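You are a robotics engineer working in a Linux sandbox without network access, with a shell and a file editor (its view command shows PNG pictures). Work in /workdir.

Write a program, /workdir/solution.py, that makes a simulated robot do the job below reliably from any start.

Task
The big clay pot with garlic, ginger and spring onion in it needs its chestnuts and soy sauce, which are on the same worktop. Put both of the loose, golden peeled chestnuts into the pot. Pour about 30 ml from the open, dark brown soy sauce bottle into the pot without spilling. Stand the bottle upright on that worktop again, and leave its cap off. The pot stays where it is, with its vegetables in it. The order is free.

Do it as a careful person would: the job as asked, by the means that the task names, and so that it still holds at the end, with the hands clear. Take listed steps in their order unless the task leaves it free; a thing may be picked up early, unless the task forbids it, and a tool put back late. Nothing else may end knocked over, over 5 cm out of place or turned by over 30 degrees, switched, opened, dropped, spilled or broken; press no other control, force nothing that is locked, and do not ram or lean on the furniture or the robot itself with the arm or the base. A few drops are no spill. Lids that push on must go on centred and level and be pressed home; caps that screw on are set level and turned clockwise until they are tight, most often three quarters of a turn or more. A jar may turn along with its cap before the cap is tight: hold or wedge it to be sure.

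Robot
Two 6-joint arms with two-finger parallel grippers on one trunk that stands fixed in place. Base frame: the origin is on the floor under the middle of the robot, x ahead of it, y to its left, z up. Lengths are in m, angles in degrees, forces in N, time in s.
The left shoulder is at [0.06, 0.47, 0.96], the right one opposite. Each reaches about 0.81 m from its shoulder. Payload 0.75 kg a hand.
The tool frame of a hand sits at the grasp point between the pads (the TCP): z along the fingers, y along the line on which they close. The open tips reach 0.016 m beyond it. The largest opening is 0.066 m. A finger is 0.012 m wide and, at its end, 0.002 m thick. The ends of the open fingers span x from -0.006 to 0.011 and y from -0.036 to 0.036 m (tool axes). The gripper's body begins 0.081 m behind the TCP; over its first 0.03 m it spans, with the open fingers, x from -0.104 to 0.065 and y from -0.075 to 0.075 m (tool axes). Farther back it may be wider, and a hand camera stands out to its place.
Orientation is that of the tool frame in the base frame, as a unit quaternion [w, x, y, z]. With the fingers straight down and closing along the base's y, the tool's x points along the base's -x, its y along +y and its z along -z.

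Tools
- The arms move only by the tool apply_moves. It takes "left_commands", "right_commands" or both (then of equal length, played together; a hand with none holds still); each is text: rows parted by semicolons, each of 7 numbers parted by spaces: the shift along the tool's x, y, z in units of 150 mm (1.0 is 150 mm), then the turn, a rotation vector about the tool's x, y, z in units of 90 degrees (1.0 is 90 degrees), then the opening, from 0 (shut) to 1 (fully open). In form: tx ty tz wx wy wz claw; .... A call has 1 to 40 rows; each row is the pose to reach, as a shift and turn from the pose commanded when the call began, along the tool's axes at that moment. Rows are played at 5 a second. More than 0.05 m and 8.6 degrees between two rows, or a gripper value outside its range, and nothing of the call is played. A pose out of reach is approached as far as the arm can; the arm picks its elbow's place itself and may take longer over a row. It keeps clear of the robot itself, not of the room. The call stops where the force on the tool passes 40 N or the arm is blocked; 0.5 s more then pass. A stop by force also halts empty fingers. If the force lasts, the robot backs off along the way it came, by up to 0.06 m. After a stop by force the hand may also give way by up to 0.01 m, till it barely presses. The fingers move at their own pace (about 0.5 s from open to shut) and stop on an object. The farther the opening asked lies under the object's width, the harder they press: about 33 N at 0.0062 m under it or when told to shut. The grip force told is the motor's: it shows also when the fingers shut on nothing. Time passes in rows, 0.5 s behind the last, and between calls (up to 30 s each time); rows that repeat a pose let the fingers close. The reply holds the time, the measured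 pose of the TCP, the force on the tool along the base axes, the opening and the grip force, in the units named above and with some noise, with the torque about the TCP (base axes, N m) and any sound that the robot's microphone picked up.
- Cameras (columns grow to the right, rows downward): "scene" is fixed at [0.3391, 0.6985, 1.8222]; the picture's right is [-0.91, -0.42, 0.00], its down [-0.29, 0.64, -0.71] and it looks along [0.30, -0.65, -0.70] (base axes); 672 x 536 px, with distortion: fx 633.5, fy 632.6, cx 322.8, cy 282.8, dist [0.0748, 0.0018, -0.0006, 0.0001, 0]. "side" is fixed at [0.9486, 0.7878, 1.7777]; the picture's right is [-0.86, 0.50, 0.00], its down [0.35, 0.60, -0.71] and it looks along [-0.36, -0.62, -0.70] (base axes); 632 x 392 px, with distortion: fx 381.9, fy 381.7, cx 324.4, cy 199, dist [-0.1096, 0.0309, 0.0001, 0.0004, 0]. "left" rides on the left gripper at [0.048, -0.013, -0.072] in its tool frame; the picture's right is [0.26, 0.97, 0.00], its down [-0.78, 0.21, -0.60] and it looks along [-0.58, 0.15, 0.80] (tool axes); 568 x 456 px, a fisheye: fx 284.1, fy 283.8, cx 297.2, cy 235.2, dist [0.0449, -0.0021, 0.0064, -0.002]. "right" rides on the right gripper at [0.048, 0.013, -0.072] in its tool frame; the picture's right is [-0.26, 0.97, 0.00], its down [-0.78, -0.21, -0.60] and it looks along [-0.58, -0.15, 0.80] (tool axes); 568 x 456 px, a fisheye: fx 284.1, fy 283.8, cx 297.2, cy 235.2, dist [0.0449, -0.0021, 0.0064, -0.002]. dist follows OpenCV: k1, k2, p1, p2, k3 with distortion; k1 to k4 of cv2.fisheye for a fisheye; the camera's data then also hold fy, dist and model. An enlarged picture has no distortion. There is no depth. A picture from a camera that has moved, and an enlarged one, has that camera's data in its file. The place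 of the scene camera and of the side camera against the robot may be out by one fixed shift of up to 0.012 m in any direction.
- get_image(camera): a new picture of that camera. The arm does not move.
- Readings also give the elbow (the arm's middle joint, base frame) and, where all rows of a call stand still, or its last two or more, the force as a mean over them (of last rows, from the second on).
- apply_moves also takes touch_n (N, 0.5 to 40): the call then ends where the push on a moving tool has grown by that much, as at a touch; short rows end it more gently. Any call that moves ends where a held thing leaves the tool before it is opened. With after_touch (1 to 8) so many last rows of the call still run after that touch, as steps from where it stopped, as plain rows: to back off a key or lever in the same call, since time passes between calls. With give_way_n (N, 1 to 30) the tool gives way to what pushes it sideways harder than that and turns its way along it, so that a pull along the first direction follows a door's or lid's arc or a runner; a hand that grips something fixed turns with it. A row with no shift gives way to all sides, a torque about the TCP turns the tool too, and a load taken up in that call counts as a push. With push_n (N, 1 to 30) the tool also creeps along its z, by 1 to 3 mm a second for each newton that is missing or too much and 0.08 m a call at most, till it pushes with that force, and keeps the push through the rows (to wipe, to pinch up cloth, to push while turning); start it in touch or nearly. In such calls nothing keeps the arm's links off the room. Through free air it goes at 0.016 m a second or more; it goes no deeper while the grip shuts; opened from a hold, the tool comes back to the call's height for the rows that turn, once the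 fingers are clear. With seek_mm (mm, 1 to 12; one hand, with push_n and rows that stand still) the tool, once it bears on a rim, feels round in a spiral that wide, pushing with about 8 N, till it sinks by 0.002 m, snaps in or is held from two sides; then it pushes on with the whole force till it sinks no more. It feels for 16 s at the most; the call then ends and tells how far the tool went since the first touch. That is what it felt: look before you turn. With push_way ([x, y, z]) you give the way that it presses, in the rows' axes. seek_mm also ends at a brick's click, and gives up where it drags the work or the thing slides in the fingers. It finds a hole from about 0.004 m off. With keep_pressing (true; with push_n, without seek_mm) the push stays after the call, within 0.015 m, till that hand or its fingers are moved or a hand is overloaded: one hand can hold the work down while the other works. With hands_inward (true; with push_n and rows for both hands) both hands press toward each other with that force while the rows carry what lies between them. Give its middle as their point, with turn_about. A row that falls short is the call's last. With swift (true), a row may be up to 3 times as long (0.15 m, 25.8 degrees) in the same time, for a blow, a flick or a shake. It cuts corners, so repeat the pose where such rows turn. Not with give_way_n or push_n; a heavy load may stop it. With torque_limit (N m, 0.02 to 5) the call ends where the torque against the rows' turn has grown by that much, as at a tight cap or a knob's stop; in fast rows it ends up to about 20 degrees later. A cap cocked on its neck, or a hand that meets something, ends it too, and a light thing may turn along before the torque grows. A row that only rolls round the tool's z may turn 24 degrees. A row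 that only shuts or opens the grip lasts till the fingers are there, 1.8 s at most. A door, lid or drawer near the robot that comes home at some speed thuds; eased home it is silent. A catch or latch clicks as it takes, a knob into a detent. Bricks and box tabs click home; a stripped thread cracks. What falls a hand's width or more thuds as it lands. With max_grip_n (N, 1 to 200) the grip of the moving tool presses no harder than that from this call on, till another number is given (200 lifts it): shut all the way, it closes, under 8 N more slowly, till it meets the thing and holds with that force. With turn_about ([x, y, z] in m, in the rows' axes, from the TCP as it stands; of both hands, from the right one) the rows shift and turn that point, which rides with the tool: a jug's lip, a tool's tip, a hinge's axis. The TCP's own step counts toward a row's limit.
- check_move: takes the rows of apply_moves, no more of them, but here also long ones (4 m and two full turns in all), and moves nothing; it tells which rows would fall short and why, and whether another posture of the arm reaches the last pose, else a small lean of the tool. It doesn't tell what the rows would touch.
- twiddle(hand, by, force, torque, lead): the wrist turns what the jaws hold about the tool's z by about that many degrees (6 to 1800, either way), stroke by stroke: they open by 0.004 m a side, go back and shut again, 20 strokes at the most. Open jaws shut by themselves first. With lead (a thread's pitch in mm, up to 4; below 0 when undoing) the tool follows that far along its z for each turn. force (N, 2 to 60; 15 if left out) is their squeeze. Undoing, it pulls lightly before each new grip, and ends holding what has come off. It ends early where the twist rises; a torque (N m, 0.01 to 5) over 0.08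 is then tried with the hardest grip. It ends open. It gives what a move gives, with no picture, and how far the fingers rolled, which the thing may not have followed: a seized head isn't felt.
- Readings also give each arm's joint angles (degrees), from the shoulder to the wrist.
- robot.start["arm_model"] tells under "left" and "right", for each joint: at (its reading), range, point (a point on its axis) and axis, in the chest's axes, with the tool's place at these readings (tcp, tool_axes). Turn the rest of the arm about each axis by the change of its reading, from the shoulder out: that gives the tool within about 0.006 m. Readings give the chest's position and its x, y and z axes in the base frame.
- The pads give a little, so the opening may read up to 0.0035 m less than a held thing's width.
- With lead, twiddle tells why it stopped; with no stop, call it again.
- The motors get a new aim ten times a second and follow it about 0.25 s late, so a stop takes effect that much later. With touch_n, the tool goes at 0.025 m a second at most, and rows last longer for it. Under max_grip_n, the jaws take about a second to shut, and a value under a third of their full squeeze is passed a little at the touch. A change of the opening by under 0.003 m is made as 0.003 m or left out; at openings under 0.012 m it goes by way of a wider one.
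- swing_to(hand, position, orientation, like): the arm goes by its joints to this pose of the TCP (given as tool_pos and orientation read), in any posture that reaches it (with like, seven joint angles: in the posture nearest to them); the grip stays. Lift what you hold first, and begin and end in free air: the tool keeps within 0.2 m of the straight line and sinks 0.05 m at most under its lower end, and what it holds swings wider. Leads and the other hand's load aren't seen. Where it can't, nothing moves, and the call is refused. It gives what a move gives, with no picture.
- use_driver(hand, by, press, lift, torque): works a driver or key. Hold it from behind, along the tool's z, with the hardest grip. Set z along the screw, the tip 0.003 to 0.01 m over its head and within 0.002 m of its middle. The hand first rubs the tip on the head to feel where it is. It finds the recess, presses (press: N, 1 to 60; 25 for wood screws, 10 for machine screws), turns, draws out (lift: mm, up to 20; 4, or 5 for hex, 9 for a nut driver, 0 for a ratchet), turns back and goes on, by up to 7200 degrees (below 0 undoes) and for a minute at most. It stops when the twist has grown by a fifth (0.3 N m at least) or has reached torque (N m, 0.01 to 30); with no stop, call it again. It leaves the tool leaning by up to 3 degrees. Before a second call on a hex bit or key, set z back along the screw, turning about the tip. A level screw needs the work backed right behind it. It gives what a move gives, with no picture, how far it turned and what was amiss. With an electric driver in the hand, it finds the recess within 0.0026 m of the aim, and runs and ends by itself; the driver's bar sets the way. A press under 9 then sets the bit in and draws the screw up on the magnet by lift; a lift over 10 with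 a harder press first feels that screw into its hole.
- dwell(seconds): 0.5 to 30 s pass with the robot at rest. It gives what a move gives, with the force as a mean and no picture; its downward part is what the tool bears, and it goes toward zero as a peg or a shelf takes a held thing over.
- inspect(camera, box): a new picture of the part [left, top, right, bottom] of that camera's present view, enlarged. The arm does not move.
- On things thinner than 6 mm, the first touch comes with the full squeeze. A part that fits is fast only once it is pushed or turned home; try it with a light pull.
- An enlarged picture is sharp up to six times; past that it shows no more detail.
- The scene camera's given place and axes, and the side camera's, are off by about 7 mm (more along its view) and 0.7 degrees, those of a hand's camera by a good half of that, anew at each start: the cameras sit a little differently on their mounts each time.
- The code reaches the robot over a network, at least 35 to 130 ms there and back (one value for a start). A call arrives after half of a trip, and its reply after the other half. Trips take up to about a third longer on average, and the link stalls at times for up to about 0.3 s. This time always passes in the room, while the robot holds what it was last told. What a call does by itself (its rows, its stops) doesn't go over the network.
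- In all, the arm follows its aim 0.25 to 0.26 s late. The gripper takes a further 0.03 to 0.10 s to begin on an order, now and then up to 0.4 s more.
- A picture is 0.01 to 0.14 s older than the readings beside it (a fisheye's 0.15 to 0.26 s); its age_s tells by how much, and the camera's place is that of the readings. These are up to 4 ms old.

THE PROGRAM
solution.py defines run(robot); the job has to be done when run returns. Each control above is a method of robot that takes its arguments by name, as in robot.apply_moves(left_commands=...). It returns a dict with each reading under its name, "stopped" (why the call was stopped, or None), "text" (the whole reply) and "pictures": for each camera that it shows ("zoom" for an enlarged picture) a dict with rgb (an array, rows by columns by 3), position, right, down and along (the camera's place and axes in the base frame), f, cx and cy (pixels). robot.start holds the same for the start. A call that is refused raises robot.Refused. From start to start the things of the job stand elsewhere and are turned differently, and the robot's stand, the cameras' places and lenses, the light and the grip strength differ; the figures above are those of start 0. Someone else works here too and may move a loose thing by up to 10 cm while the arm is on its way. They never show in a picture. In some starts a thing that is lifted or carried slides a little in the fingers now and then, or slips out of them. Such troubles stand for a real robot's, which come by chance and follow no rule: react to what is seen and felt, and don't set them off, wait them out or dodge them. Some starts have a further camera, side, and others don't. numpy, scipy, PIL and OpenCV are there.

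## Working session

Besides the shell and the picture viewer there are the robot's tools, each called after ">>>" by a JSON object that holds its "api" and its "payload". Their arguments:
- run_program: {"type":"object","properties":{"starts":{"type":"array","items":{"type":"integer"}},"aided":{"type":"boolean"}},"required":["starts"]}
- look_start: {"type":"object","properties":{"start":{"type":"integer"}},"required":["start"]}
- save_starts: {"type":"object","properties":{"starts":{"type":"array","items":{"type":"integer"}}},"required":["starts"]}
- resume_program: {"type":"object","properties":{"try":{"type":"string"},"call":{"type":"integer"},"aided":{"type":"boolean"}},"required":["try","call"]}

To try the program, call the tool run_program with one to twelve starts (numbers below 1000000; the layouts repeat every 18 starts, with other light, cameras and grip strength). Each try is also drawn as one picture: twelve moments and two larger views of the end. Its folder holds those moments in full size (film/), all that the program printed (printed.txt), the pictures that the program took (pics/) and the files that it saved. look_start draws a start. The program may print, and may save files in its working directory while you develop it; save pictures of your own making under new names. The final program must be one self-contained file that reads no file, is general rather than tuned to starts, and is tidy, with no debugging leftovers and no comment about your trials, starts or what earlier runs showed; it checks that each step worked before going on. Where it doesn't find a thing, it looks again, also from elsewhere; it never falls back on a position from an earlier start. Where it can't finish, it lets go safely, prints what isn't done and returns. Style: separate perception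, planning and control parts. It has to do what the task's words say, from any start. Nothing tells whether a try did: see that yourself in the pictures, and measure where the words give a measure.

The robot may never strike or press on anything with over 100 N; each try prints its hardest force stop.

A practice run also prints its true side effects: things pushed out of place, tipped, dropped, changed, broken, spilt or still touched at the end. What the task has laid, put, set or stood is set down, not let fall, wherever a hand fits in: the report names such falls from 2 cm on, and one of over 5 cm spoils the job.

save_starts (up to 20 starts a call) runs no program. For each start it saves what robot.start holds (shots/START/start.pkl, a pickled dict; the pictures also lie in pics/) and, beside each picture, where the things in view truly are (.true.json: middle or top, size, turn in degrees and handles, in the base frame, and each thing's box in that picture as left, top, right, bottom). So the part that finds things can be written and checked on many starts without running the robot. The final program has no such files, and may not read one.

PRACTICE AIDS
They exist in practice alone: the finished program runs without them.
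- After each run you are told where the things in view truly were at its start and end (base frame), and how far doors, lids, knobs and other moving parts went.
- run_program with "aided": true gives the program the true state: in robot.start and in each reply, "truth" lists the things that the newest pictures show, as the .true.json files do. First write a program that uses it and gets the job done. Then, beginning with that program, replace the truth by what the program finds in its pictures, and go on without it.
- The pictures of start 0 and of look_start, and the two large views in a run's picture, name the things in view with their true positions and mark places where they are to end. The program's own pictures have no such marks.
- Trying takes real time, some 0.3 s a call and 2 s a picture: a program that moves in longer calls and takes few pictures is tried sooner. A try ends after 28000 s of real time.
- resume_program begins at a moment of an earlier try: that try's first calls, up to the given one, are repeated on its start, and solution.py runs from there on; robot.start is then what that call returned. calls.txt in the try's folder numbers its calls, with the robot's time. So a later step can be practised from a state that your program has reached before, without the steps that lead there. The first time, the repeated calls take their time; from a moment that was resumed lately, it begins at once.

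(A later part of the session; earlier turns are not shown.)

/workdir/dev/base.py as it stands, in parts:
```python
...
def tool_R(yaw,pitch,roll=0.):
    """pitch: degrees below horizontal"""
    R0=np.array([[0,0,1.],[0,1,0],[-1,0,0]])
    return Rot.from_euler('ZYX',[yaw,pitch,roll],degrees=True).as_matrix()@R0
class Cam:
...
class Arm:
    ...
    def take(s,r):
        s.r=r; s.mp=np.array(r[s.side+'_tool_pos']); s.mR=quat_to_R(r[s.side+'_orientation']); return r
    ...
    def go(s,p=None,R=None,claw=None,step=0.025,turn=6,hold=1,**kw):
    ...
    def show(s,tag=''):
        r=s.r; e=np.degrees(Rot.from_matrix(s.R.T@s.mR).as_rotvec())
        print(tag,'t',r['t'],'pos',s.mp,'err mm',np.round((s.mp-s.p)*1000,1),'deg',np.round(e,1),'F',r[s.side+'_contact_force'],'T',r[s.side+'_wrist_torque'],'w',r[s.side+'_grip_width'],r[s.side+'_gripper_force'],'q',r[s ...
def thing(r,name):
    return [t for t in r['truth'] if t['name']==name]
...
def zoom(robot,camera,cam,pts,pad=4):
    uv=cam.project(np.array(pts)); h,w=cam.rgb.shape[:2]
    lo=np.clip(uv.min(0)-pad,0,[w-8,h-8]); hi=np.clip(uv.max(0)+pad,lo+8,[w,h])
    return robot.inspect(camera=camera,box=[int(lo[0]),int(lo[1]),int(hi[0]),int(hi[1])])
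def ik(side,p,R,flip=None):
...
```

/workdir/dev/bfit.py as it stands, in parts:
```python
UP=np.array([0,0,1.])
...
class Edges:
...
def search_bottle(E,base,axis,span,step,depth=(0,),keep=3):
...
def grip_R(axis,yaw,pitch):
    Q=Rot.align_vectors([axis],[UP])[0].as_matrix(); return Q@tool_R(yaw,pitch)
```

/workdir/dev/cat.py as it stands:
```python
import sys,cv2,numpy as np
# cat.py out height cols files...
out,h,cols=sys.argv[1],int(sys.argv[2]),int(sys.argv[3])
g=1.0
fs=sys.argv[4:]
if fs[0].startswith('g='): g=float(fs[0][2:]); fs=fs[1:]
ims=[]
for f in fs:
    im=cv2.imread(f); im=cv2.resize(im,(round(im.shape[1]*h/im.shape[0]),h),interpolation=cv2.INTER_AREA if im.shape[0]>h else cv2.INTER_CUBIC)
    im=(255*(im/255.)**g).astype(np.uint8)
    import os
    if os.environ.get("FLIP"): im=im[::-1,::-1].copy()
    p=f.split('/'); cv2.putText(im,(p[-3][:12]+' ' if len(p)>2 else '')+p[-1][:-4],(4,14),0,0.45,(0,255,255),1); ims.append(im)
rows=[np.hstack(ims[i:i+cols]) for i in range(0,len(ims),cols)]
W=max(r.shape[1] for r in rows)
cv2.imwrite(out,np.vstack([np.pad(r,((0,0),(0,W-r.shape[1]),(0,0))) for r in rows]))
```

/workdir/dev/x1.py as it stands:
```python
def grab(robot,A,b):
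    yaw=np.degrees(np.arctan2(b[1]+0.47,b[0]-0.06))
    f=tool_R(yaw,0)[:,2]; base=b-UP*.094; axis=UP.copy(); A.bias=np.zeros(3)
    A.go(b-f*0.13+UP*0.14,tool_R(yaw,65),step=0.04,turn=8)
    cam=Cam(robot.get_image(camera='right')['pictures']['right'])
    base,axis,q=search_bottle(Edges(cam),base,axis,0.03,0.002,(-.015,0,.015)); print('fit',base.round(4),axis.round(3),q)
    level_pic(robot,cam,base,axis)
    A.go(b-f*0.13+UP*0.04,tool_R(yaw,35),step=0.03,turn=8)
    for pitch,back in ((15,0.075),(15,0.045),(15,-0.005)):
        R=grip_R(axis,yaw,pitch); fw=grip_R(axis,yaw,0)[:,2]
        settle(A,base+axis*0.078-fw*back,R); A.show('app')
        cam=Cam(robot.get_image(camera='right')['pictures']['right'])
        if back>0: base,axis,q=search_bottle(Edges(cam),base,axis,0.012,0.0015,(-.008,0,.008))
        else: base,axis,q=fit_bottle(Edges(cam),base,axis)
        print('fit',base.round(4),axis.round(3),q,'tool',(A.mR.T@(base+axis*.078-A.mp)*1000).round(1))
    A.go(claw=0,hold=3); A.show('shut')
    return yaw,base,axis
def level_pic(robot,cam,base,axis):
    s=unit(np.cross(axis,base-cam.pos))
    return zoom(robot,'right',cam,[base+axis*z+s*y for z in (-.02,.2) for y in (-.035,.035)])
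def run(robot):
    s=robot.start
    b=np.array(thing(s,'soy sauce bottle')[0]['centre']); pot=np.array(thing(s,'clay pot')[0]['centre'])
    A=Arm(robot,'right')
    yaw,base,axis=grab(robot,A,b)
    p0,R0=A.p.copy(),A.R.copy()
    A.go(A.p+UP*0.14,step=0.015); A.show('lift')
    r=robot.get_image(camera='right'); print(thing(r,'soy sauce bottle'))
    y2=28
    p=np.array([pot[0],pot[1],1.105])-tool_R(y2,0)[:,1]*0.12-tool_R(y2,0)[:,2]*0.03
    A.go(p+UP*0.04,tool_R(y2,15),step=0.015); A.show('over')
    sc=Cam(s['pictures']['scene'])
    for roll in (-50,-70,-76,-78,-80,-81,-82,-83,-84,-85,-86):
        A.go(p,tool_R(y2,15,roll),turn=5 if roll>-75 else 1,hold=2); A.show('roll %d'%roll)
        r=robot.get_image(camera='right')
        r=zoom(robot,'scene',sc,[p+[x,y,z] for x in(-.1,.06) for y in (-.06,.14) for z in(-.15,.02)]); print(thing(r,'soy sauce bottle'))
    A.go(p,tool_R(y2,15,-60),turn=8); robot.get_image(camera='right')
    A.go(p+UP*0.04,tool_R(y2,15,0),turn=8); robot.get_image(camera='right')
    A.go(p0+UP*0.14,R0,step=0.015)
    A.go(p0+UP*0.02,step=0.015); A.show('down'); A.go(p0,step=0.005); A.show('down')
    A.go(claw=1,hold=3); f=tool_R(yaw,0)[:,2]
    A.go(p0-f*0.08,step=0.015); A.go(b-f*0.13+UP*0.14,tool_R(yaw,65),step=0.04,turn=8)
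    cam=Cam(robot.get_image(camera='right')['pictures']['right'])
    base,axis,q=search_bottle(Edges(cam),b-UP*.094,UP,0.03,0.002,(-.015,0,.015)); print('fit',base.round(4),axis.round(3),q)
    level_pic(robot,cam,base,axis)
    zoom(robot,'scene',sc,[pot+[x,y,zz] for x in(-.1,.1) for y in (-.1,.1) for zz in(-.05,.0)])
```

```bash
cd /workdir; cut -c1-235 runs/006_start0/printed.txt | sed 's/.name.: .soy sauce bottle., //; s/.size.: .0.054, 0.054, 0.188.,//' | head -26; FLIP=1 python3 dev/cat.py dev/v.png 330 5 g=0.7 $(ls runs/006_start0/pics/*right.png | sed -n '4,18p')
```

```text
fit [ 0.6643 -0.3335  0.9124] [-0.019  0.026  0.999] 0.7081428922997414
app t 8.5 pos [ 0.5903 -0.3496  0.9903] err mm [1.6 1.4 5.4] deg [-0.2 -0.6 -0.4] F [1.6, 1.5, 8.0] T [-0.1, 0.52, -0.04] w 0.0659 0.1 q [12.3, 13.2, 0.0, 118.7, -2.8, -27.9, 0.1]
fit [ 0.6599 -0.3193  0.9109] [-0.021  0.024  0.999] 0.3765261221096719 tool [-16.8  14.6  71.9]
app t 10.3 pos [ 0.6134 -0.3291  0.9883] err mm [-1.3 -0.8  0.1] deg [ 0.1  0.1 -0.1] F [-13.4, -5.0, 0.9] T [0.03, -0.45, 0.03] w 0.0659 0.1 q [14.7, 17.3, 0.0, 112.2, 2.9, -25.2, -4.3]
fit [ 0.6592 -0.3138  0.9114] [-0.016 -0.003  1.   ] 0.70960395803375 tool [-12.8   3.9  45.1]
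app t 14.7 pos [ 0.6635 -0.3128  0.9896] err mm [-2.4 -3.4 -3.8] deg [ 0.4  0.7 -0. ] F [-13.8, -3.3, 4.0] T [-0.05, 0.49, 0.0] w 0.0659 0.1 q [14.9, 25.1, 0.0, 98.9, 2.7, -19.7, -2.2]
fit [ 0.6606 -0.3142  0.911 ] [-0.     0.001  1.   ] 0.5954432640614287 tool [ 1.4 -0.5 -2.9]
shut t 16.9 pos [ 0.6635 -0.3109  0.9895] err mm [-2.4 -1.5 -3.9] deg [-0.1  0.5 -0.7] F [-12.8, -3.7, 4.4] T [-0.22, 0.29, 0.06] w 0.0509 32.8 q [14.9, 25.2, 0.0, 98.7, 1.6, -19.7, -1.8]
lift t 19.3 pos [ 0.6698 -0.3091  1.0692] err mm [  3.9   0.3 -64.2] deg [-0.3  3.9 -0.3] F [1.3, 2.2, -14.1] T [0.01, -0.45, -0.02] w 0.0509 32.7 q [14.8, 19.3, 0.0, 88.9, 10.5, -0.6, -10.5]
[{'centre': [0.672, -0.316, 1.084],  'yaw': -76.0, 'tilt': 3, 'foot_top_z': [0.988, 1.179]}]
over t 22.0 pos [ 0.6494 -0.2027  1.1088] err mm [ -0.4  -2.7 -36.2] deg [-0.   1.1 -0.4] F [-18.3, -2.3, -2.2] T [0.0, -0.35, -0.27] w 0.0509 33.1 q [22.9, 20.5, 0.0, 80.1, 42.2, 7.4, -43.7]
roll -50 t 25.0 pos [ 0.6498 -0.1999  1.0784] err mm [ -0.    0.1 -26.6] deg [-0.4 -0.  -0.2] F [0.1, 0.2, 0.0] T [0.06, -0.02, 0.28] w 0.0509 33.6 q [23.1, 22.2, 0.0, 84.1, 102.2, 5.0, -153.8]
[{'centre': [0.646, -0.198, 1.087],  'yaw': -45.0, 'tilt': 48, 'foot_top_z': [1.002, 1.173]}]
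roll -70 t 27.2 pos [ 0.6498 -0.2004  1.0771] err mm [ -0.   -0.4 -27.9] deg [-0.3 -0.2 -0.3] F [0.4, 0.3, 0.6] T [-0.05, 0.01, 0.01] w 0.0509 33.5 q [23.1, 22.3, 0.0, 84.3, 104.0, 5.0, -175.7]
[{'centre': [0.644, -0.197, 1.082],  'yaw': -26.0, 'tilt': 67, 'foot_top_z': [1.016, 1.148]}]
roll -76 t 29.9 pos [ 0.6497 -0.2005  1.0723] err mm [ -0.1  -0.5 -32.7] deg [-1.2  0.1 -0.1] F [-10.8, -4.4, 3.4] T [0.03, 0.03, -0.24] w 0.0509 33.0 q [23.0, 22.5, 0.0, 84.3, 97.3, 5.0, -174.8]
[{'centre': [0.643, -0.197, 1.076],  'yaw': -15.0, 'tilt': 72, 'foot_top_z': [1.017, 1.135]}]
roll -78 t 31.7 pos [ 0.6498 -0.2006  1.0718] err mm [ -0.   -0.6 -33.2] deg [-1.3  0.1 -0.1] F [-5.8, -4.3, 1.8] T [0.22, 0.06, 0.39] w 0.0509 32.9 q [23.0, 22.5, 0.0, 84.2, 95.2, 5.0, -174.7]
[{'centre': [0.643, -0.197, 1.075],  'yaw': -10.0, 'tilt': 74, 'foot_top_z': [1.018, 1.132]}]
roll -80 t 33.7 pos [ 0.65   -0.201   1.0711] err mm [  0.2  -1.  -33.9] deg [-1.5  0.1 -0.1] F [-5.9, -2.4, 1.9] T [0.01, -0.01, 0.16] w 0.0509 33.3 q [23.0, 22.6, 0.0, 84.2, 93.1, 4.9, -174.6]
[{'centre': [0.643, -0.197, 1.074],  'yaw': -5.0, 'tilt': 76, 'foot_top_z': [1.019, 1.128]}]
roll -81 t 35.5 pos [ 0.6504 -0.2014  1.0713] err mm [  0.6  -1.4 -33.7] deg [-1.4  0.2  0.2] F [-5.5, -4.4, 1.3] T [0.2, 0.08, 0.4] w 0.0509 32.8 q [23.0, 22.6, 0.0, 84.1, 94.0, 4.7, -176.3]
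[{'centre': [0.643, -0.197, 1.074],  'yaw': -3.0, 'tilt': 77, 'foot_top_z': [1.02, 1.127]}]
roll -82 t 37.0 pos [ 0.6503 -0.2012  1.0702] err mm [  0.5  -1.2 -34.8] deg [-1.7  0.2  0. ] F [-8.0, -2.6, 1.6] T [-0.05, 0.01, -0.43] w 0.0509 32.8 q [23.0, 22.6, 0.0, 84.1, 90.6, 4.7, -174.1]
[{'centre': [0.643, -0.197, 1.073],  'yaw': 0.0, 'tilt': 78, 'foot_top_z': [1.021, 1.125]}]
roll -83 t 38.9 pos [ 0.6505 -0.201   1.0705] err mm [  0.7  -1.  -34.5] deg [-1.6  0.1 -0.1] F [-6.8, -1.3, 2.4] T [-0.17, -0.06, -0.39] w 0.0509 32.7 q [23.0, 22.7, 0.0, 84.1, 91.5, 4.8, -176.2]
```

View /workdir/runs/006_start0/film.png

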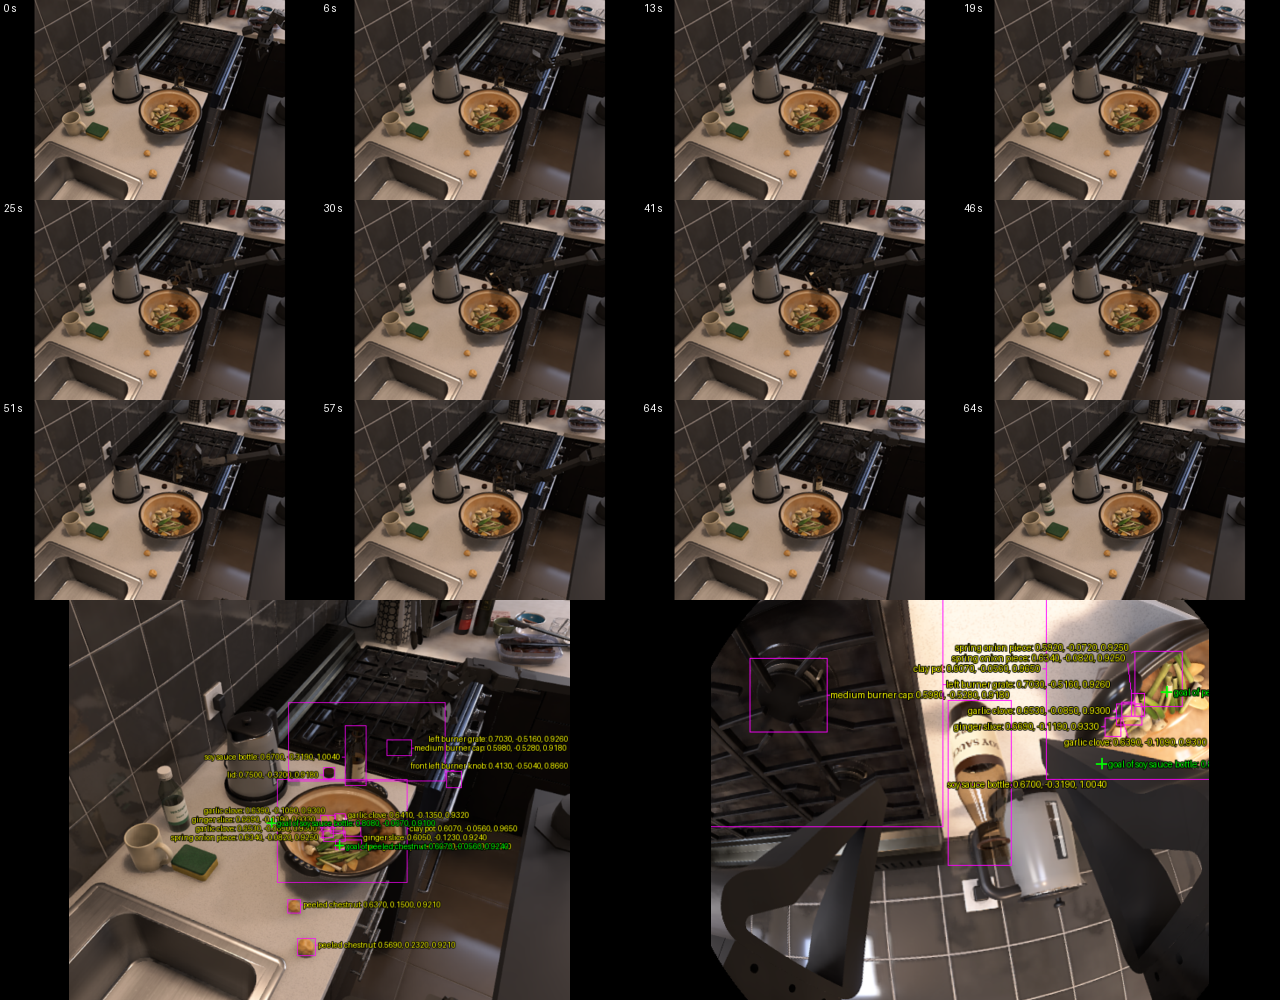

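View /workdir/dev/v.png

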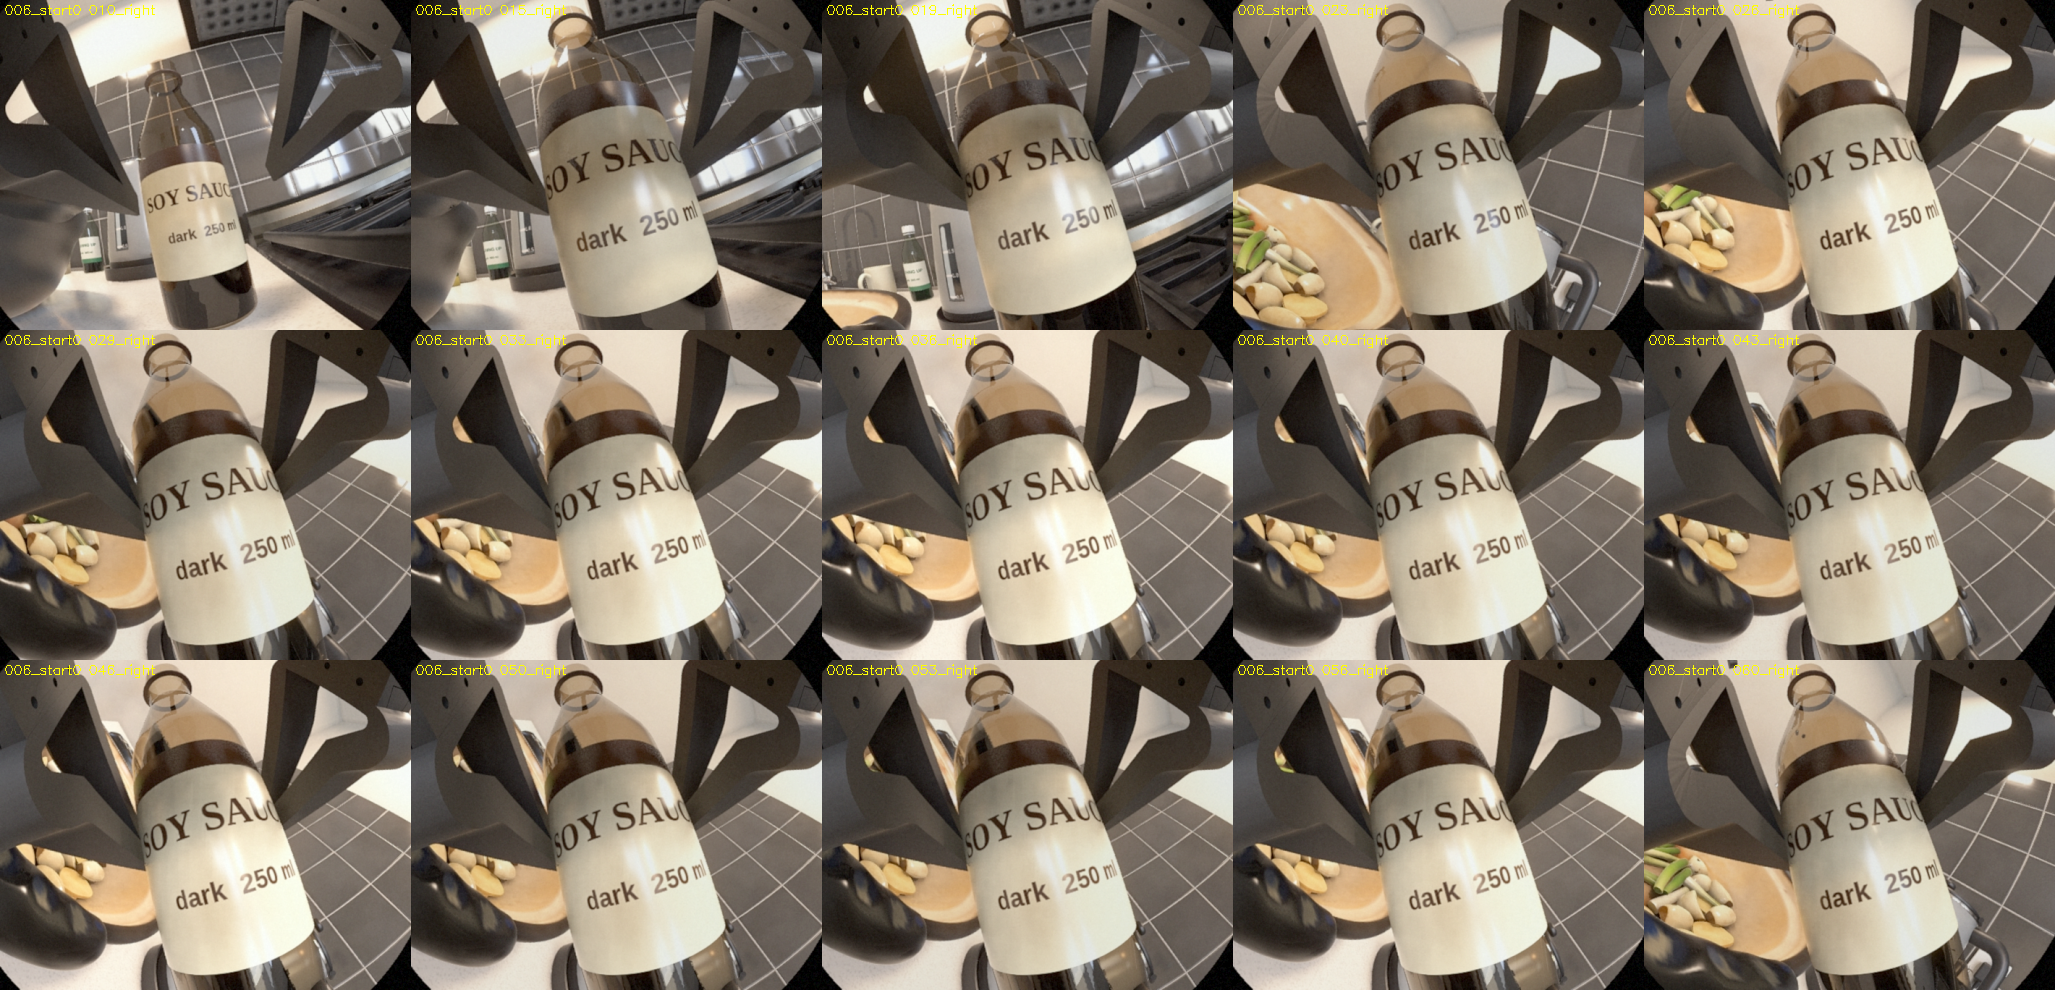

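```bash
cd /workdir; cat >> dev/base.py <<'E'
def fk(side,q):
    sg=1 if side=='right' else -1
    q=np.radians(q); Z=Rot.from_euler('z',sg*q[0]).as_matrix()
    A=Z@Rot.from_euler('y',q[1]).as_matrix(); F=Z@Rot.from_euler('y',q[1]+q[3]).as_matrix()
    R=F@Rot.from_euler('ZYZ',[sg*q[4],q[5],sg*q[6]]).as_matrix()
    return np.array([0.06,-0.47*sg,0.96])+A@[0.06,0,0.3]+F[:,2]*0.3+R[:,2]*0.2,R
E
cat > dev/t.py <<'E'
import re,sys
exec(open('dev/base.py').read())
for f in sys.argv[1:]:
  for l in open(f):
    m=re.match(r'(.*) t (\S+) pos \[(.*?)\] err mm \[(.*?)\] deg \[(.*?)\] F (\[.*?\]) T (\[.*?\]) w (\S+) \S+ q (\[.*\])',l)
    if not m: continue
    g=lambda k:np.array([float(v) for v in m.group(k).replace(',',' ').replace('[','').replace(']','').split()])
    q=g(9); p,R=fk('right',q); pc=g(3)-g(4)/1000; Rc=R@Rot.from_rotvec(np.radians(g(5))).as_matrix().T
    qc=min((np.array(ik('right',pc,Rc,k)) for k in (0,1)),key=lambda a:abs(a-q).sum())
    print(m.group(1),m.group(2),'fk err',((p-g(3))*1000).round(1),'q-qc',(q-qc).round(1),'F',m.group(6))
E
python3 dev/t.py runs/003_start0/printed.txt runs/006_start0/printed.txt | cut -c1-130
```

```text
view 1.7 fk err [ 0.6 -0.4 -0.6] q-qc [-0.3  0.1  0.   1.  -0.1  0.4  0. ] F [-15.5, -4.3, -8.0]
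view 3.6 fk err [ 0.2  0.2 -0.2] q-qc [-0.2  1.8  0.   0.1  0.2  0.7 -0.1] F [17.7, 2.2, 4.1]
view 5.6 fk err [ 0.3  0.2 -0.1] q-qc [ 0.   0.2  0.  -0.3  0.6  0.7 -0.7] F [1.4, 0.1, 6.7]
view 7.4 fk err [ 0.5  0.1 -0.3] q-qc [-0.1  0.   0.  -0.1  0.5  0.9 -0.4] F [0.2, -0.1, 5.9]
view 9.2 fk err [ 0.7  0.1 -0.1] q-qc [ 0.   0.1  0.   0.8 -0.7  0.4  0.6] F [-12.8, -2.7, 4.1]
app 8.5 fk err [ 0.4 -0.  -0.7] q-qc [ 0.  -0.1  0.  -0.5 -0.4  0.   0. ] F [1.6, 1.5, 8.0]
app 10.3 fk err [ 0.7  0.  -0. ] q-qc [ 0.  -0.2  0.   0.1  0.2  0.1 -0.3] F [-13.4, -5.0, 0.9]
app 14.7 fk err [ 0.4  0.2 -0.6] q-qc [-0.2 -0.1  0.   0.7  0.7  0.1 -0.7] F [-13.8, -3.3, 4.0]
shut 16.9 fk err [ 0.9 -0.2 -0. ] q-qc [-0.2  0.   0.   0.5 -0.9  0.   0.1] F [-12.8, -3.7, 4.4]
lift 19.3 fk err [ 0.8  0.  -0.1] q-qc [ -0.3   4.    0.    4.1  21.1  -4.3 -21.4] F [1.3, 2.2, -14.1]
over 22.0 fk err [0.4 0.6 0.8] q-qc [ -0.2   0.9   0.    4.7  16.6  -3.7 -17.3] F [-18.3, -2.3, -2.2]
roll -50 25.0 fk err [0.6 0.2 0.1] q-qc [ -0.1   1.4   0.    2.8  44.   -0.3 -44.4] F [0.1, 0.2, 0.0]
roll -70 27.2 fk err [ 0.5  0.6 -0.9] q-qc [ -0.1   1.5   0.    3.1  49.9  -0.5 -50.4] F [0.4, 0.3, 0.6]
roll -76 29.9 fk err [ 0.8 -0.1 -0.3] q-qc [ -0.2   1.7   0.    3.   39.2  -0.5 -39.6] F [-10.8, -4.4, 3.4]
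roll -78 31.7 fk err [0.7 0.1 0.5] q-qc [ -0.2   1.7   0.    2.9  36.5  -0.5 -36.9] F [-5.8, -4.3, 1.8]
roll -80 33.7 fk err [ 0.7  0.3 -0.6] q-qc [ -0.2   1.8   0.    2.9  36.2  -0.6 -36.6] F [-5.9, -2.4, 1.9]
roll -81 35.5 fk err [0.9 0.1 0.2] q-qc [ -0.2   1.8   0.    2.8  36.5  -0.6 -36.6] F [-5.5, -4.4, 1.3]
roll -82 37.0 fk err [ 0.7 -0.1  0.4] q-qc [ -0.2   1.8   0.    2.8  32.7  -0.6 -33. ] F [-8.0, -2.6, 1.6]
roll -83 38.9 fk err [ 0.6  0.1 -0.8] q-qc [ -0.2   1.9   0.    2.9  35.3  -0.7 -35.7] F [-6.8, -1.3, 2.4]
roll -84 40.6 fk err [ 0.5  0.6 -0.1] q-qc [ -0.1   1.9   0.    2.7  32.9  -0.8 -33. ] F [-6.2, -4.8, 0.6]
roll -85 42.4 fk err [ 0.4  0.3 -0.2] q-qc [ -0.2   1.9   0.    2.7  32.3  -0.7 -32.5] F [-6.2, -4.2, 1.0]
roll -86 44.1 fk err [0.6 0.3 0.4] q-qc [ -0.2   1.9   0.    2.7  33.1  -0.7 -32.9] F [-8.4, -2.5, 1.8]
down 54.1 fk err [ 1.  -0.3 -0.3] q-qc [-0.3  2.5  0.   1.  -2.  -3.2  1.5] F [2.3, 2.2, 6.1]
down 55.8 fk err [ 0.7  0.4 -0.9] q-qc [-0.1  1.5  0.   0.2 -0.8 -3.9  0.4] F [1.1, 0.1, 13.6]
```

```bash
cd /workdir; python3 - <<'E'
s=open('dev/x1.py').read()
s=s[:s.index('def run(robot)')]
s=s.replace("        R=grip_R(axis,yaw,pitch); fw","        yaw=azim('right',base-tool_R(yaw,0)[:,2]*back)\n        R=grip_R(axis,yaw,pitch); R=Rot.from_euler('z',yaw-np.degrees(np.arctan2(R[1,2],R[0,2])),degrees=True).as_matrix()@R; fw")
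s+='''
def azim(side,p): return np.degrees(np.arctan2(p[1]-(0.47 if side=='left' else -0.47),p[0]-0.06))
def hv(a): return np.array([np.cos(np.radians(a)),np.sin(np.radians(a)),0])
def run(robot):
    s=robot.start
    b=np.array(thing(s,'soy sauce bottle')[0]['centre']); pot=np.array(thing(s,'clay pot')[0]['centre'])
    A=Arm(robot,'right'); L=Arm(robot,'left')
    yaw,base,axis=grab(robot,A,b)
    p0,R0=A.p.copy(),A.R.copy()
    ax=A.mR.T@axis; mouth=A.mR.T@(base+axis*.188-A.mp)
    A.go(A.p+UP*0.06,step=0.015); A.show('lift')
    A.take(robot.dwell(seconds=1)); A.show('dwell')
    A.go(p0+UP*0.2,tool_R(azim('right',p0),30),step=0.015); A.show('lift')
    for k in range(3): A.take(robot.dwell(seconds=1)); A.show('dwell')
    r=robot.get_image(camera='right'); print(thing(r,'soy sauce bottle'))
    az=azim('right',pot); lip=pot-hv(az)*0.04; lip[2]=1.10; y2=az-30
    R=tool_R(y2,18,-88); p=lip-R@mouth
    print(ik('right',p+UP*.04,R))
    A.go(p+UP*0.09,tool_R(y2,18,-20),step=0.015); A.show('over')
    A.go(p+UP*0.04,tool_R(y2,18,-70),step=0.015); A.show('over')
    for k in range(2): A.go(A.p+(p-A.mp)*.8); A.show('corr')
    c=lip+hv(150)*0.2+UP*0.08; RL=tool_R(-30,45)
    L.go(c-RL@[.048,-.013,-.072],RL,step=.04,turn=8); L.show('left')
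    cam=Cam(robot.get_image(camera='left')['pictures']['left'])
    box=[lip+[x,y,z] for x in (-.03,.03) for y in (-.04,.03) for z in (-.07,.03)]
    for roll in np.r_[-78,-82,np.arange(-83,-91.1,-0.5)]:
        A.go(None,tool_R(y2,18,roll),turn=2,hold=0); A.show('roll %.1f'%roll)
        r=zoom(robot,'left',cam,box); t=thing(r,'soy sauce bottle')[0]
        print('   tilt read %.2f'%np.degrees(np.arccos((A.mR@ax)[2])),t['tilt'],t['foot_top_z'])
    for k in range(4):
        A.take(robot.dwell(seconds=2)); A.show('dwell'); r=zoom(robot,'left',cam,box)
    robot.get_image(camera='left'); robot.get_image(camera='right')
    A.go(None,tool_R(y2,18,-70),turn=8); zoom(robot,'left',cam,box)
    A.go(p+UP*0.09,tool_R(y2,18,-20),step=0.015); robot.get_image(camera='left')
    A.go(p0+UP*0.2,tool_R(azim('right',p0),30),step=0.015)
    A.go(p0+UP*0.05,R0,step=0.015); A.show('down'); A.go(p0,step=0.005); A.show('down')
    A.go(claw=1,hold=3); f=tool_R(yaw,0)[:,2]
    A.go(p0-f*0.08,step=0.015); A.go(b-f*0.13+UP*0.14,tool_R(yaw,65),step=0.04,turn=8)
    cam=Cam(robot.get_image(camera='right')['pictures']['right'])
    base,axis,q=search_bottle(Edges(cam),b-UP*.094,UP,0.03,0.002,(-.015,0,.015)); print('fit',base.round(4),axis.round(3),q)
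    level_pic(robot,cam,base,axis)
    sc=Cam(s['pictures']['scene'])
    zoom(robot,'scene',sc,[pot+[x,y,zz] for x in(-.1,.1) for y in (-.1,.1) for zz in(-.05,.0)])
'''
open('dev/x1.py','w').write(s)
E
cat dev/base.py dev/bfit.py dev/x1.py > solution.py
```

```text
(no output)
```

>>> {"api": "run_program", "payload": {"starts": [0], "aided": true}}

```text
start 0: the program ran to its end; ended at 96 s after 90 calls; force stops 0; side effects: none; picture: runs/007_start0/film.png
truly, at the start (base frame, m): peeled chestnut middle [0.569, 0.232, 0.921], turned 56.0 degrees; clay pot middle [0.62, -0.08, 0.965], turned 180.0 degrees; peeled chestnut middle [0.637, 0.15, 0.921], turned 43.0 degrees; soy sauce bottle middle [0.661, -0.32, 1.004], turned -67.0 degrees; sink unit worktop top [0.808, -0.067, 0.91], turned -90.0 degrees; front left burner knob middle [0.413, -0.504, 0.866], turned to 0.0 degrees (shut 0.0, open 270.0); rear left burner knob middle [0.413, -0.621, 0.866], turned to 0.0 degrees (shut 0.0, open 270.0); medium burner cap middle [0.598, -0.528, 0.918], turned -180.0 degrees; oven dial middle [0.413, -0.758, 0.866], turned to 0.0 degrees (shut 0.0, open 270.0)
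truly, at the end (base frame, m): peeled chestnut middle [0.569, 0.232, 0.921], turned 56.0 degrees; clay pot middle [0.62, -0.08, 0.965], turned 180.0 degrees; peeled chestnut middle [0.637, 0.15, 0.921], turned 43.0 degrees; soy sauce bottle middle [0.666, -0.319, 1.004], turned -77.0 degrees; sink unit worktop top [0.808, -0.067, 0.91], turned -90.0 degrees; garlic clove middle [0.562, -0.043, 0.928], turned -129.0 degrees; spring onion piece middle [0.582, -0.029, 0.931], turned 76.0 degrees; spring onion piece middle [0.588, -0.008, 0.926], turned 19.0 degrees; spring onion piece middle [0.594, -0.028, 0.924], turned 37.0 degrees; spring onion piece middle [0.556, -0.087, 0.924], turned -99.0 degrees; ginger slice middle [0.601, -0.039, 0.927], turned -180.0 degrees; spring onion piece middle [0.573, -0.079, 0.925], turned 73.0 degrees; ginger slice middle [0.575, -0.112, 0.93], turned -163.0 degrees; spring onion piece middle [0.559, -0.124, 0.926], turned 132.0 degrees; spring onion piece middle [0.616, -0.07, 0.924], turned 20.0 degrees; spring onion piece middle [0.635, -0.059, 0.932], turned -32.0 degrees
truly, parts that move: front left burner knob turns from 0 (shut) to 270 (open) degrees: 0 at the start, 0 to 0 on the way, 0 at the end; rear left burner knob turns from 0 (shut) to 270 (open) degrees: 0 at the start, 0 to 0 on the way, 0 at the end; oven dial turns from 0 (shut) to 270 (open) degrees: 0 at the start, 0 to 0 on the way, 0 at the end; kettle switch turns from 0 (shut) to 14 (open) degrees: 0 at the start, 0 to 0 on the way, 0 at the end; kettle lid turns from 0 (shut) to 82 (open) degrees: -0 at the start, -0 to -0 on the way, -0 at the end
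 T [-0.14, -0.05, -0.3] w 0.0511 32.7 q [33.5, 19.8, 0.0, 83.7, -72.9, 28.6, -8.2]
   tilt read 84.90 85 [1.039, 1.125]
roll -89.0 t 58.1 pos [ 0.6218 -0.2084  1.0837] err mm [  2.9   1.4 -22.6] deg [-2.1  0.7 -1. ] F [2.2, -0.1, -5.3] T [-0.08, -0.06, -0.02] w 0.0511 32.6 q [33.5, 19.8, 0.0, 83.7, -72.6, 29.0, -9.0]
   tilt read 85.46 85 [1.039, 1.123]
roll -89.5 t 59.1 pos [ 0.6221 -0.2079  1.085 ] err mm [  3.2   1.9 -21.3] deg [-1.8  0.7 -0.9] F [6.8, 5.2, -1.9] T [-0.08, 0.15, -0.44] w 0.0511 33.5 q [33.5, 19.8, 0.0, 83.7, -73.3, 28.8, -8.9]
   tilt read 85.91 86 [1.041, 1.124]
roll -90.0 t 60.1 pos [ 0.6215 -0.2079  1.0843] err mm [  2.6   1.9 -22. ] deg [-2.   0.5 -0.9] F [5.3, 5.2, -4.2] T [-0.22, 0.0, -0.39] w 0.0511 33.0 q [33.5, 19.7, 0.0, 83.7, -72.9, 28.7, -9.6]
   tilt read 86.30 86 [1.041, 1.122]
roll -90.5 t 61.1 pos [ 0.6221 -0.2079  1.0856] err mm [  3.2   1.9 -20.7] deg [-1.5  0.5 -0.8] F [12.3, 8.9, -1.2] T [-0.05, 0.15, -0.44] w 0.0511 32.9 q [33.5, 19.7, 0.0, 83.7, -73.7, 28.7, -9.3]
   tilt read 86.75 87 [1.043, 1.123]
roll -91.0 t 62.1 pos [ 0.6216 -0.2077  1.085 ] err mm [  2.7   2.1 -21.3] deg [-1.8  0.4 -0.9] F [7.6, 5.6, -3.3] T [0.1, 0.11, -0.26] w 0.0511 32.5 q [33.5, 19.7, 0.0, 83.7, -73.3, 28.6, -10.2]
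   tilt read 87.19 87 [1.043, 1.121]
dwell t 65.0 pos [ 0.6214 -0.2077  1.0852] err mm [  2.5   2.1 -21.1] deg [-1.7  0.4 -0.9] F [6.1, 4.5, -3.3] T [0.1, 0.13, -0.17] w 0.0509 33.0 q [33.5, 19.7, 0.0, 83.8, -73.4, 28.6, -10.2]
dwell t 67.8 pos [ 0.6213 -0.2078  1.0854] err mm [  2.4   2.  -20.9] deg [-1.7  0.4 -0.9] F [6.0, 2.8, -3.9] T [0.09, 0.06, -0.16] w 0.0509 32.9 q [33.5, 19.6, 0.0, 83.8, -73.4, 28.6, -10.2]
dwell t 70.6 pos [ 0.6212 -0.2079  1.0857] err mm [  2.3   1.9 -20.6] deg [-1.7  0.4 -0.9] F [4.9, 3.4, -4.3] T [0.1, 0.05, -0.17] w 0.0509 33.1 q [33.5, 19.6, 0.0, 83.8, -73.4, 28.6, -10.2]
dwell t 73.4 pos [ 0.6211 -0.2079  1.086 ] err mm [  2.2   1.9 -20.3] deg [-1.7  0.4 -0.9] F [5.2, 3.7, -4.3] T [0.09, 0.09, -0.13] w 0.0509 32.7 q [33.5, 19.6, 0.0, 83.9, -73.4, 28.6, -10.2]
down t 83.6 pos [ 0.6637 -0.3089  1.0397] err mm [-0.2  0.9 -2.1] deg [-0.1  0.7 -0.1] F [2.9, 2.1, 4.3] T [-0.06, 0.49, -0.04] w 0.0509 32.3 q [14.9, 20.6, 0.0, 95.3, -0.5, -11.6, 0.7]
down t 86.6 pos [ 0.6645 -0.3094  0.9895] err mm [ 0.6  0.4 -2.3] deg [-0.1  0.7 -0.1] F [3.1, -0.2, 4.5] T [-0.2, 0.52, 0.06] w 0.0509 32.5 q [14.9, 25.4, 0.0, 98.3, -0.2, -19.3, 0.3]
fit [ 0.6688 -0.3329  0.9128] [-0.019  0.027  0.999] 0.7099294224785627
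```

```bash
cd /workdir; sed -n '9,200p' runs/007_start0/printed.txt | sed -E 's/ F \[.*\] T \[[^]]*\] w [0-9.]+ [0-9.]+//' | awk '/^roll/{printf "%s %s %s %s", $1,$2,$3,$4; next} {print}' | cut -c1-170 | head -36; FLIP=1 python3 dev/cat.py dev/v.png 260 6 g=0.7 $(ls runs/007_start0/pics/*zoom.png | sed -n '2,25p')
```

```text
lift t 21.4 pos [ 0.6654 -0.311   1.0119] err mm [  1.5  -1.2 -39.9] deg [ 0.1  4.  -0.2] q [14.7, 22.7, 0.0, 95.4, -0.1, -10.4, 0.1]
dwell t 23.0 pos [ 0.6654 -0.3108  1.0133] err mm [  1.5  -1.  -38.5] deg [ 0.1  4.  -0.2] q [14.7, 22.7, 0.0, 95.3, -0.1, -10.4, 0.1]
lift t 25.9 pos [ 0.6641 -0.3107  1.1831] err mm [ 0.2 -0.9 -8.7] deg [ 0.   1.  -0.1] q [14.8, 20.5, 0.0, 56.7, 0.0, 43.9, -0.1]
dwell t 27.6 pos [ 0.6643 -0.3102  1.1831] err mm [ 0.4 -0.4 -8.7] deg [ 0.2  1.2 -0.2] q [14.9, 20.7, 0.0, 56.3, -0.4, 44.2, 0.0]
dwell t 29.2 pos [ 0.6644 -0.3102  1.1834] err mm [ 0.5 -0.4 -8.4] deg [ 0.2  1.2 -0.2] q [14.9, 20.7, 0.0, 56.3, -0.4, 44.3, 0.0]
dwell t 30.9 pos [ 0.6644 -0.3101  1.1834] err mm [ 0.5 -0.3 -8.4] deg [ 0.2  1.2 -0.3] q [14.9, 20.8, 0.0, 56.2, -0.4, 44.3, 0.0]
[{'name': 'soy sauce bottle', 'centre': [0.67, -0.311, 1.199], 'size': [0.054, 0.054, 0.188], 'yaw': -75.0, 'tilt': 16, 'foot_top_z': [1.101, 1.297]}]
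[33.4, 18.1, 0.0, 79.6, -66.9, 29.7, -14.6]
over t 33.5 pos [ 0.6312 -0.2039  1.1523] err mm [  8.3   3.5 -22.2] deg [-0.3  2.1 -0.7] q [33.2, 20.2, 0.0, 69.9, -52.9, 34.6, 37.3]
over t 36.1 pos [ 0.6271 -0.2049  1.1047] err mm [  4.2   2.5 -19.8] deg [-1.4  1.1 -0.4] q [33.5, 20.1, 0.0, 79.3, -66.7, 30.2, 3.6]
corr t 37.2 pos [ 0.6237 -0.2067  1.0872] err mm [  4.2   2.6 -21.2] deg [-1.7  1.2 -0.8] q [33.5, 20.1, 0.0, 82.6, -71.7, 29.1, 9.0]
corr t 38.2 pos [ 0.6236 -0.2069  1.0854] err mm [  4.7   2.9 -20.9] deg [-1.7  1.2 -0.9] q [33.5, 20.1, 0.0, 82.9, -72.3, 28.9, 9.7]
left t 41.7 pos [0.4694 0.0214 1.1633] err mm [-24.6  55.4   0.3] deg [-1.3  5.2 -3.2] q [52.6, 40.1, 0.0, 16.4, -15.5, 86.6, 22.1]
roll -78.0 t 43.3   tilt read 74.81 75 [1.028, 1.142]
roll -82.0 t 44.7   tilt read 78.85 79 [1.031, 1.135]
roll -83.0 t 45.7   tilt read 79.94 80 [1.033, 1.133]
roll -83.5 t 46.8   tilt read 80.44 80 [1.034, 1.133]
roll -84.0 t 47.8   tilt read 80.83 81 [1.034, 1.132]
roll -84.5 t 48.8   tilt read 80.83 81 [1.034, 1.132]
roll -85.0 t 49.8   tilt read 81.75 82 [1.034, 1.129]
roll -85.5 t 50.8   tilt read 82.14 82 [1.036, 1.129]
roll -86.0 t 51.8   tilt read 82.79 83 [1.036, 1.128]
roll -86.5 t 52.9   tilt read 82.88 83 [1.036, 1.128]
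roll -87.0 t 53.9   tilt read 83.49 83 [1.036, 1.126]
roll -87.5 t 54.9   tilt read 83.93 84 [1.037, 1.126]
roll -88.0 t 55.9   tilt read 84.33 84 [1.039, 1.126]
roll -88.5 t 56.9   tilt read 84.90 85 [1.039, 1.125]
roll -89.0 t 58.1   tilt read 85.46 85 [1.039, 1.123]
roll -89.5 t 59.1   tilt read 85.91 86 [1.041, 1.124]
roll -90.0 t 60.1   tilt read 86.30 86 [1.041, 1.122]
roll -90.5 t 61.1   tilt read 86.75 87 [1.043, 1.123]
roll -91.0 t 62.1   tilt read 87.19 87 [1.043, 1.121]
dwell t 65.0 pos [ 0.6214 -0.2077  1.0852] err mm [  2.5   2.1 -21.1] deg [-1.7  0.4 -0.9] q [33.5, 19.7, 0.0, 83.8, -73.4, 28.6, -10.2]
dwell t 67.8 pos [ 0.6213 -0.2078  1.0854] err mm [  2.4   2.  -20.9] deg [-1.7  0.4 -0.9] q [33.5, 19.6, 0.0, 83.8, -73.4, 28.6, -10.2]
dwell t 70.6 pos [ 0.6212 -0.2079  1.0857] err mm [  2.3   1.9 -20.6] deg [-1.7  0.4 -0.9] q [33.5, 19.6, 0.0, 83.8, -73.4, 28.6, -10.2]
dwell t 73.4 pos [ 0.6211 -0.2079  1.086 ] err mm [  2.2   1.9 -20.3] deg [-1.7  0.4 -0.9] q [33.5, 19.6, 0.0, 83.9, -73.4, 28.6, -10.2]
```

View /workdir/dev/v.png

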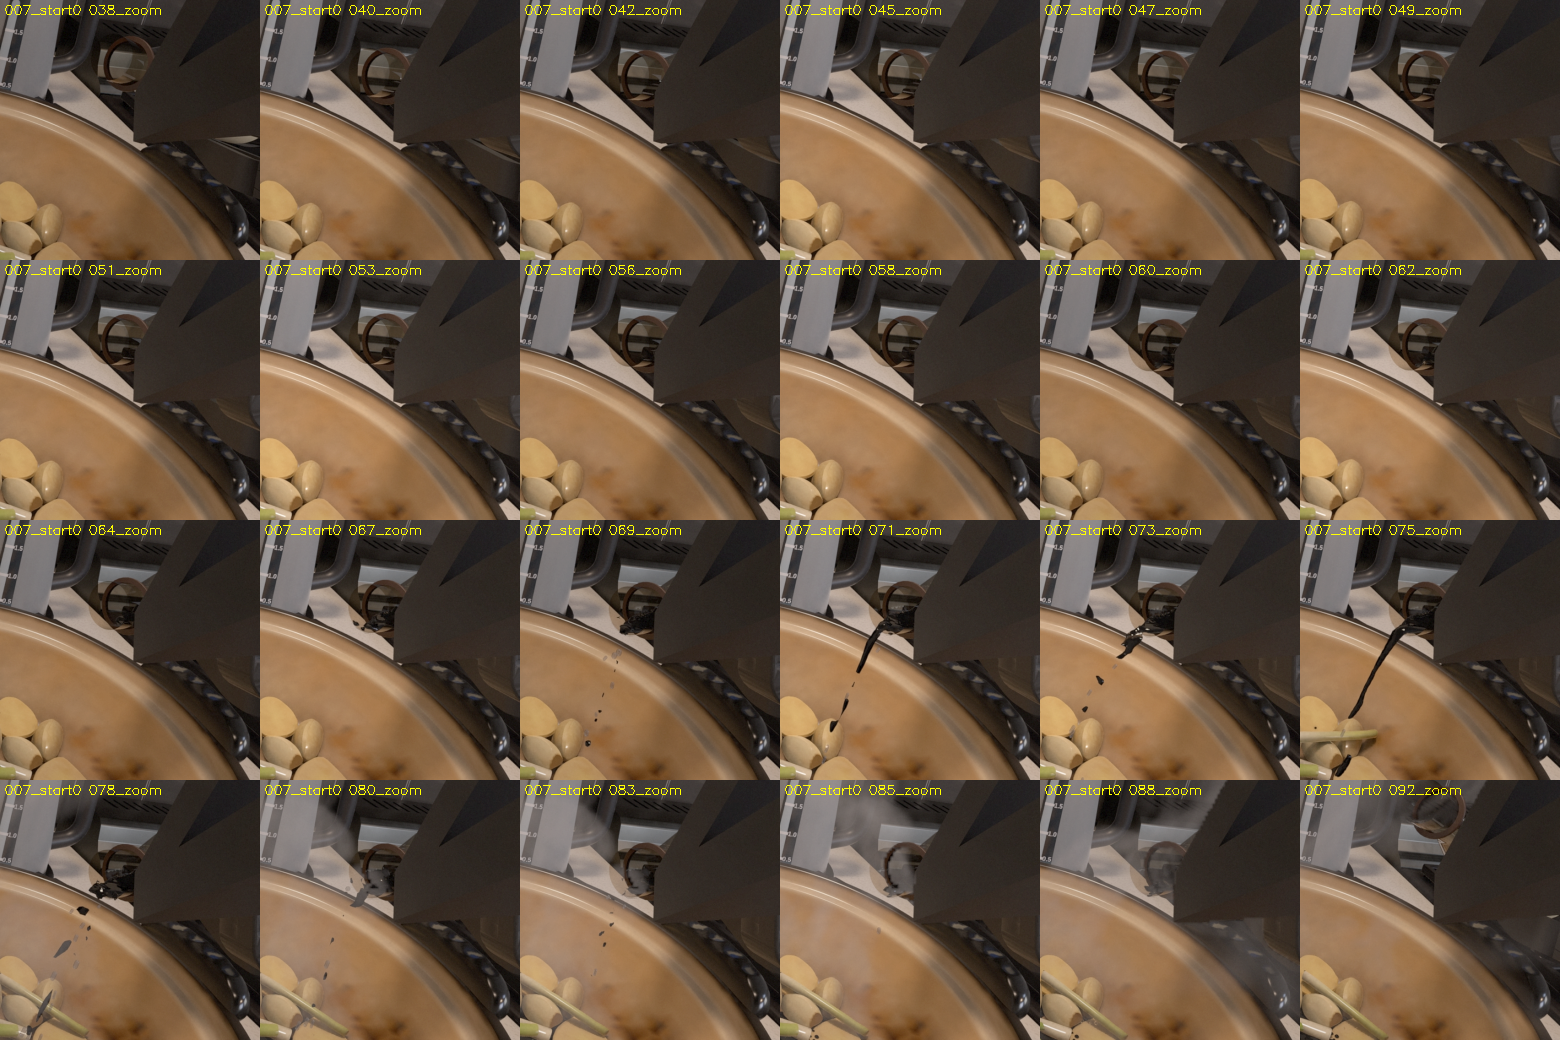

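```bash
cd /workdir; ls runs/007_start0/pics | grep png | tail -12 | tr '\n' ' '; P=runs/007_start0/pics; FLIP=1 python3 dev/cat.py dev/v.png 456 4 g=0.7 $(ls $P/*zoom.png | sed -n '1p;26p') $(ls $P/*left.png | tail -2) $(ls $P/*right.png | tail -2| head -1) $P/075_zoom.png $P/078_zoom.png;  python3 dev/cat.py dev/v2.png 536 4 g=0.8 $(ls $P/*zoom.png | tail -1)
```

```text
078_zoom.png 080_zoom.png 083_zoom.png 085_zoom.png 088_zoom.png 089_left.png 090_right.png 092_zoom.png 094_left.png 104_right.png 105_zoom.png 106_zoom.png 
```

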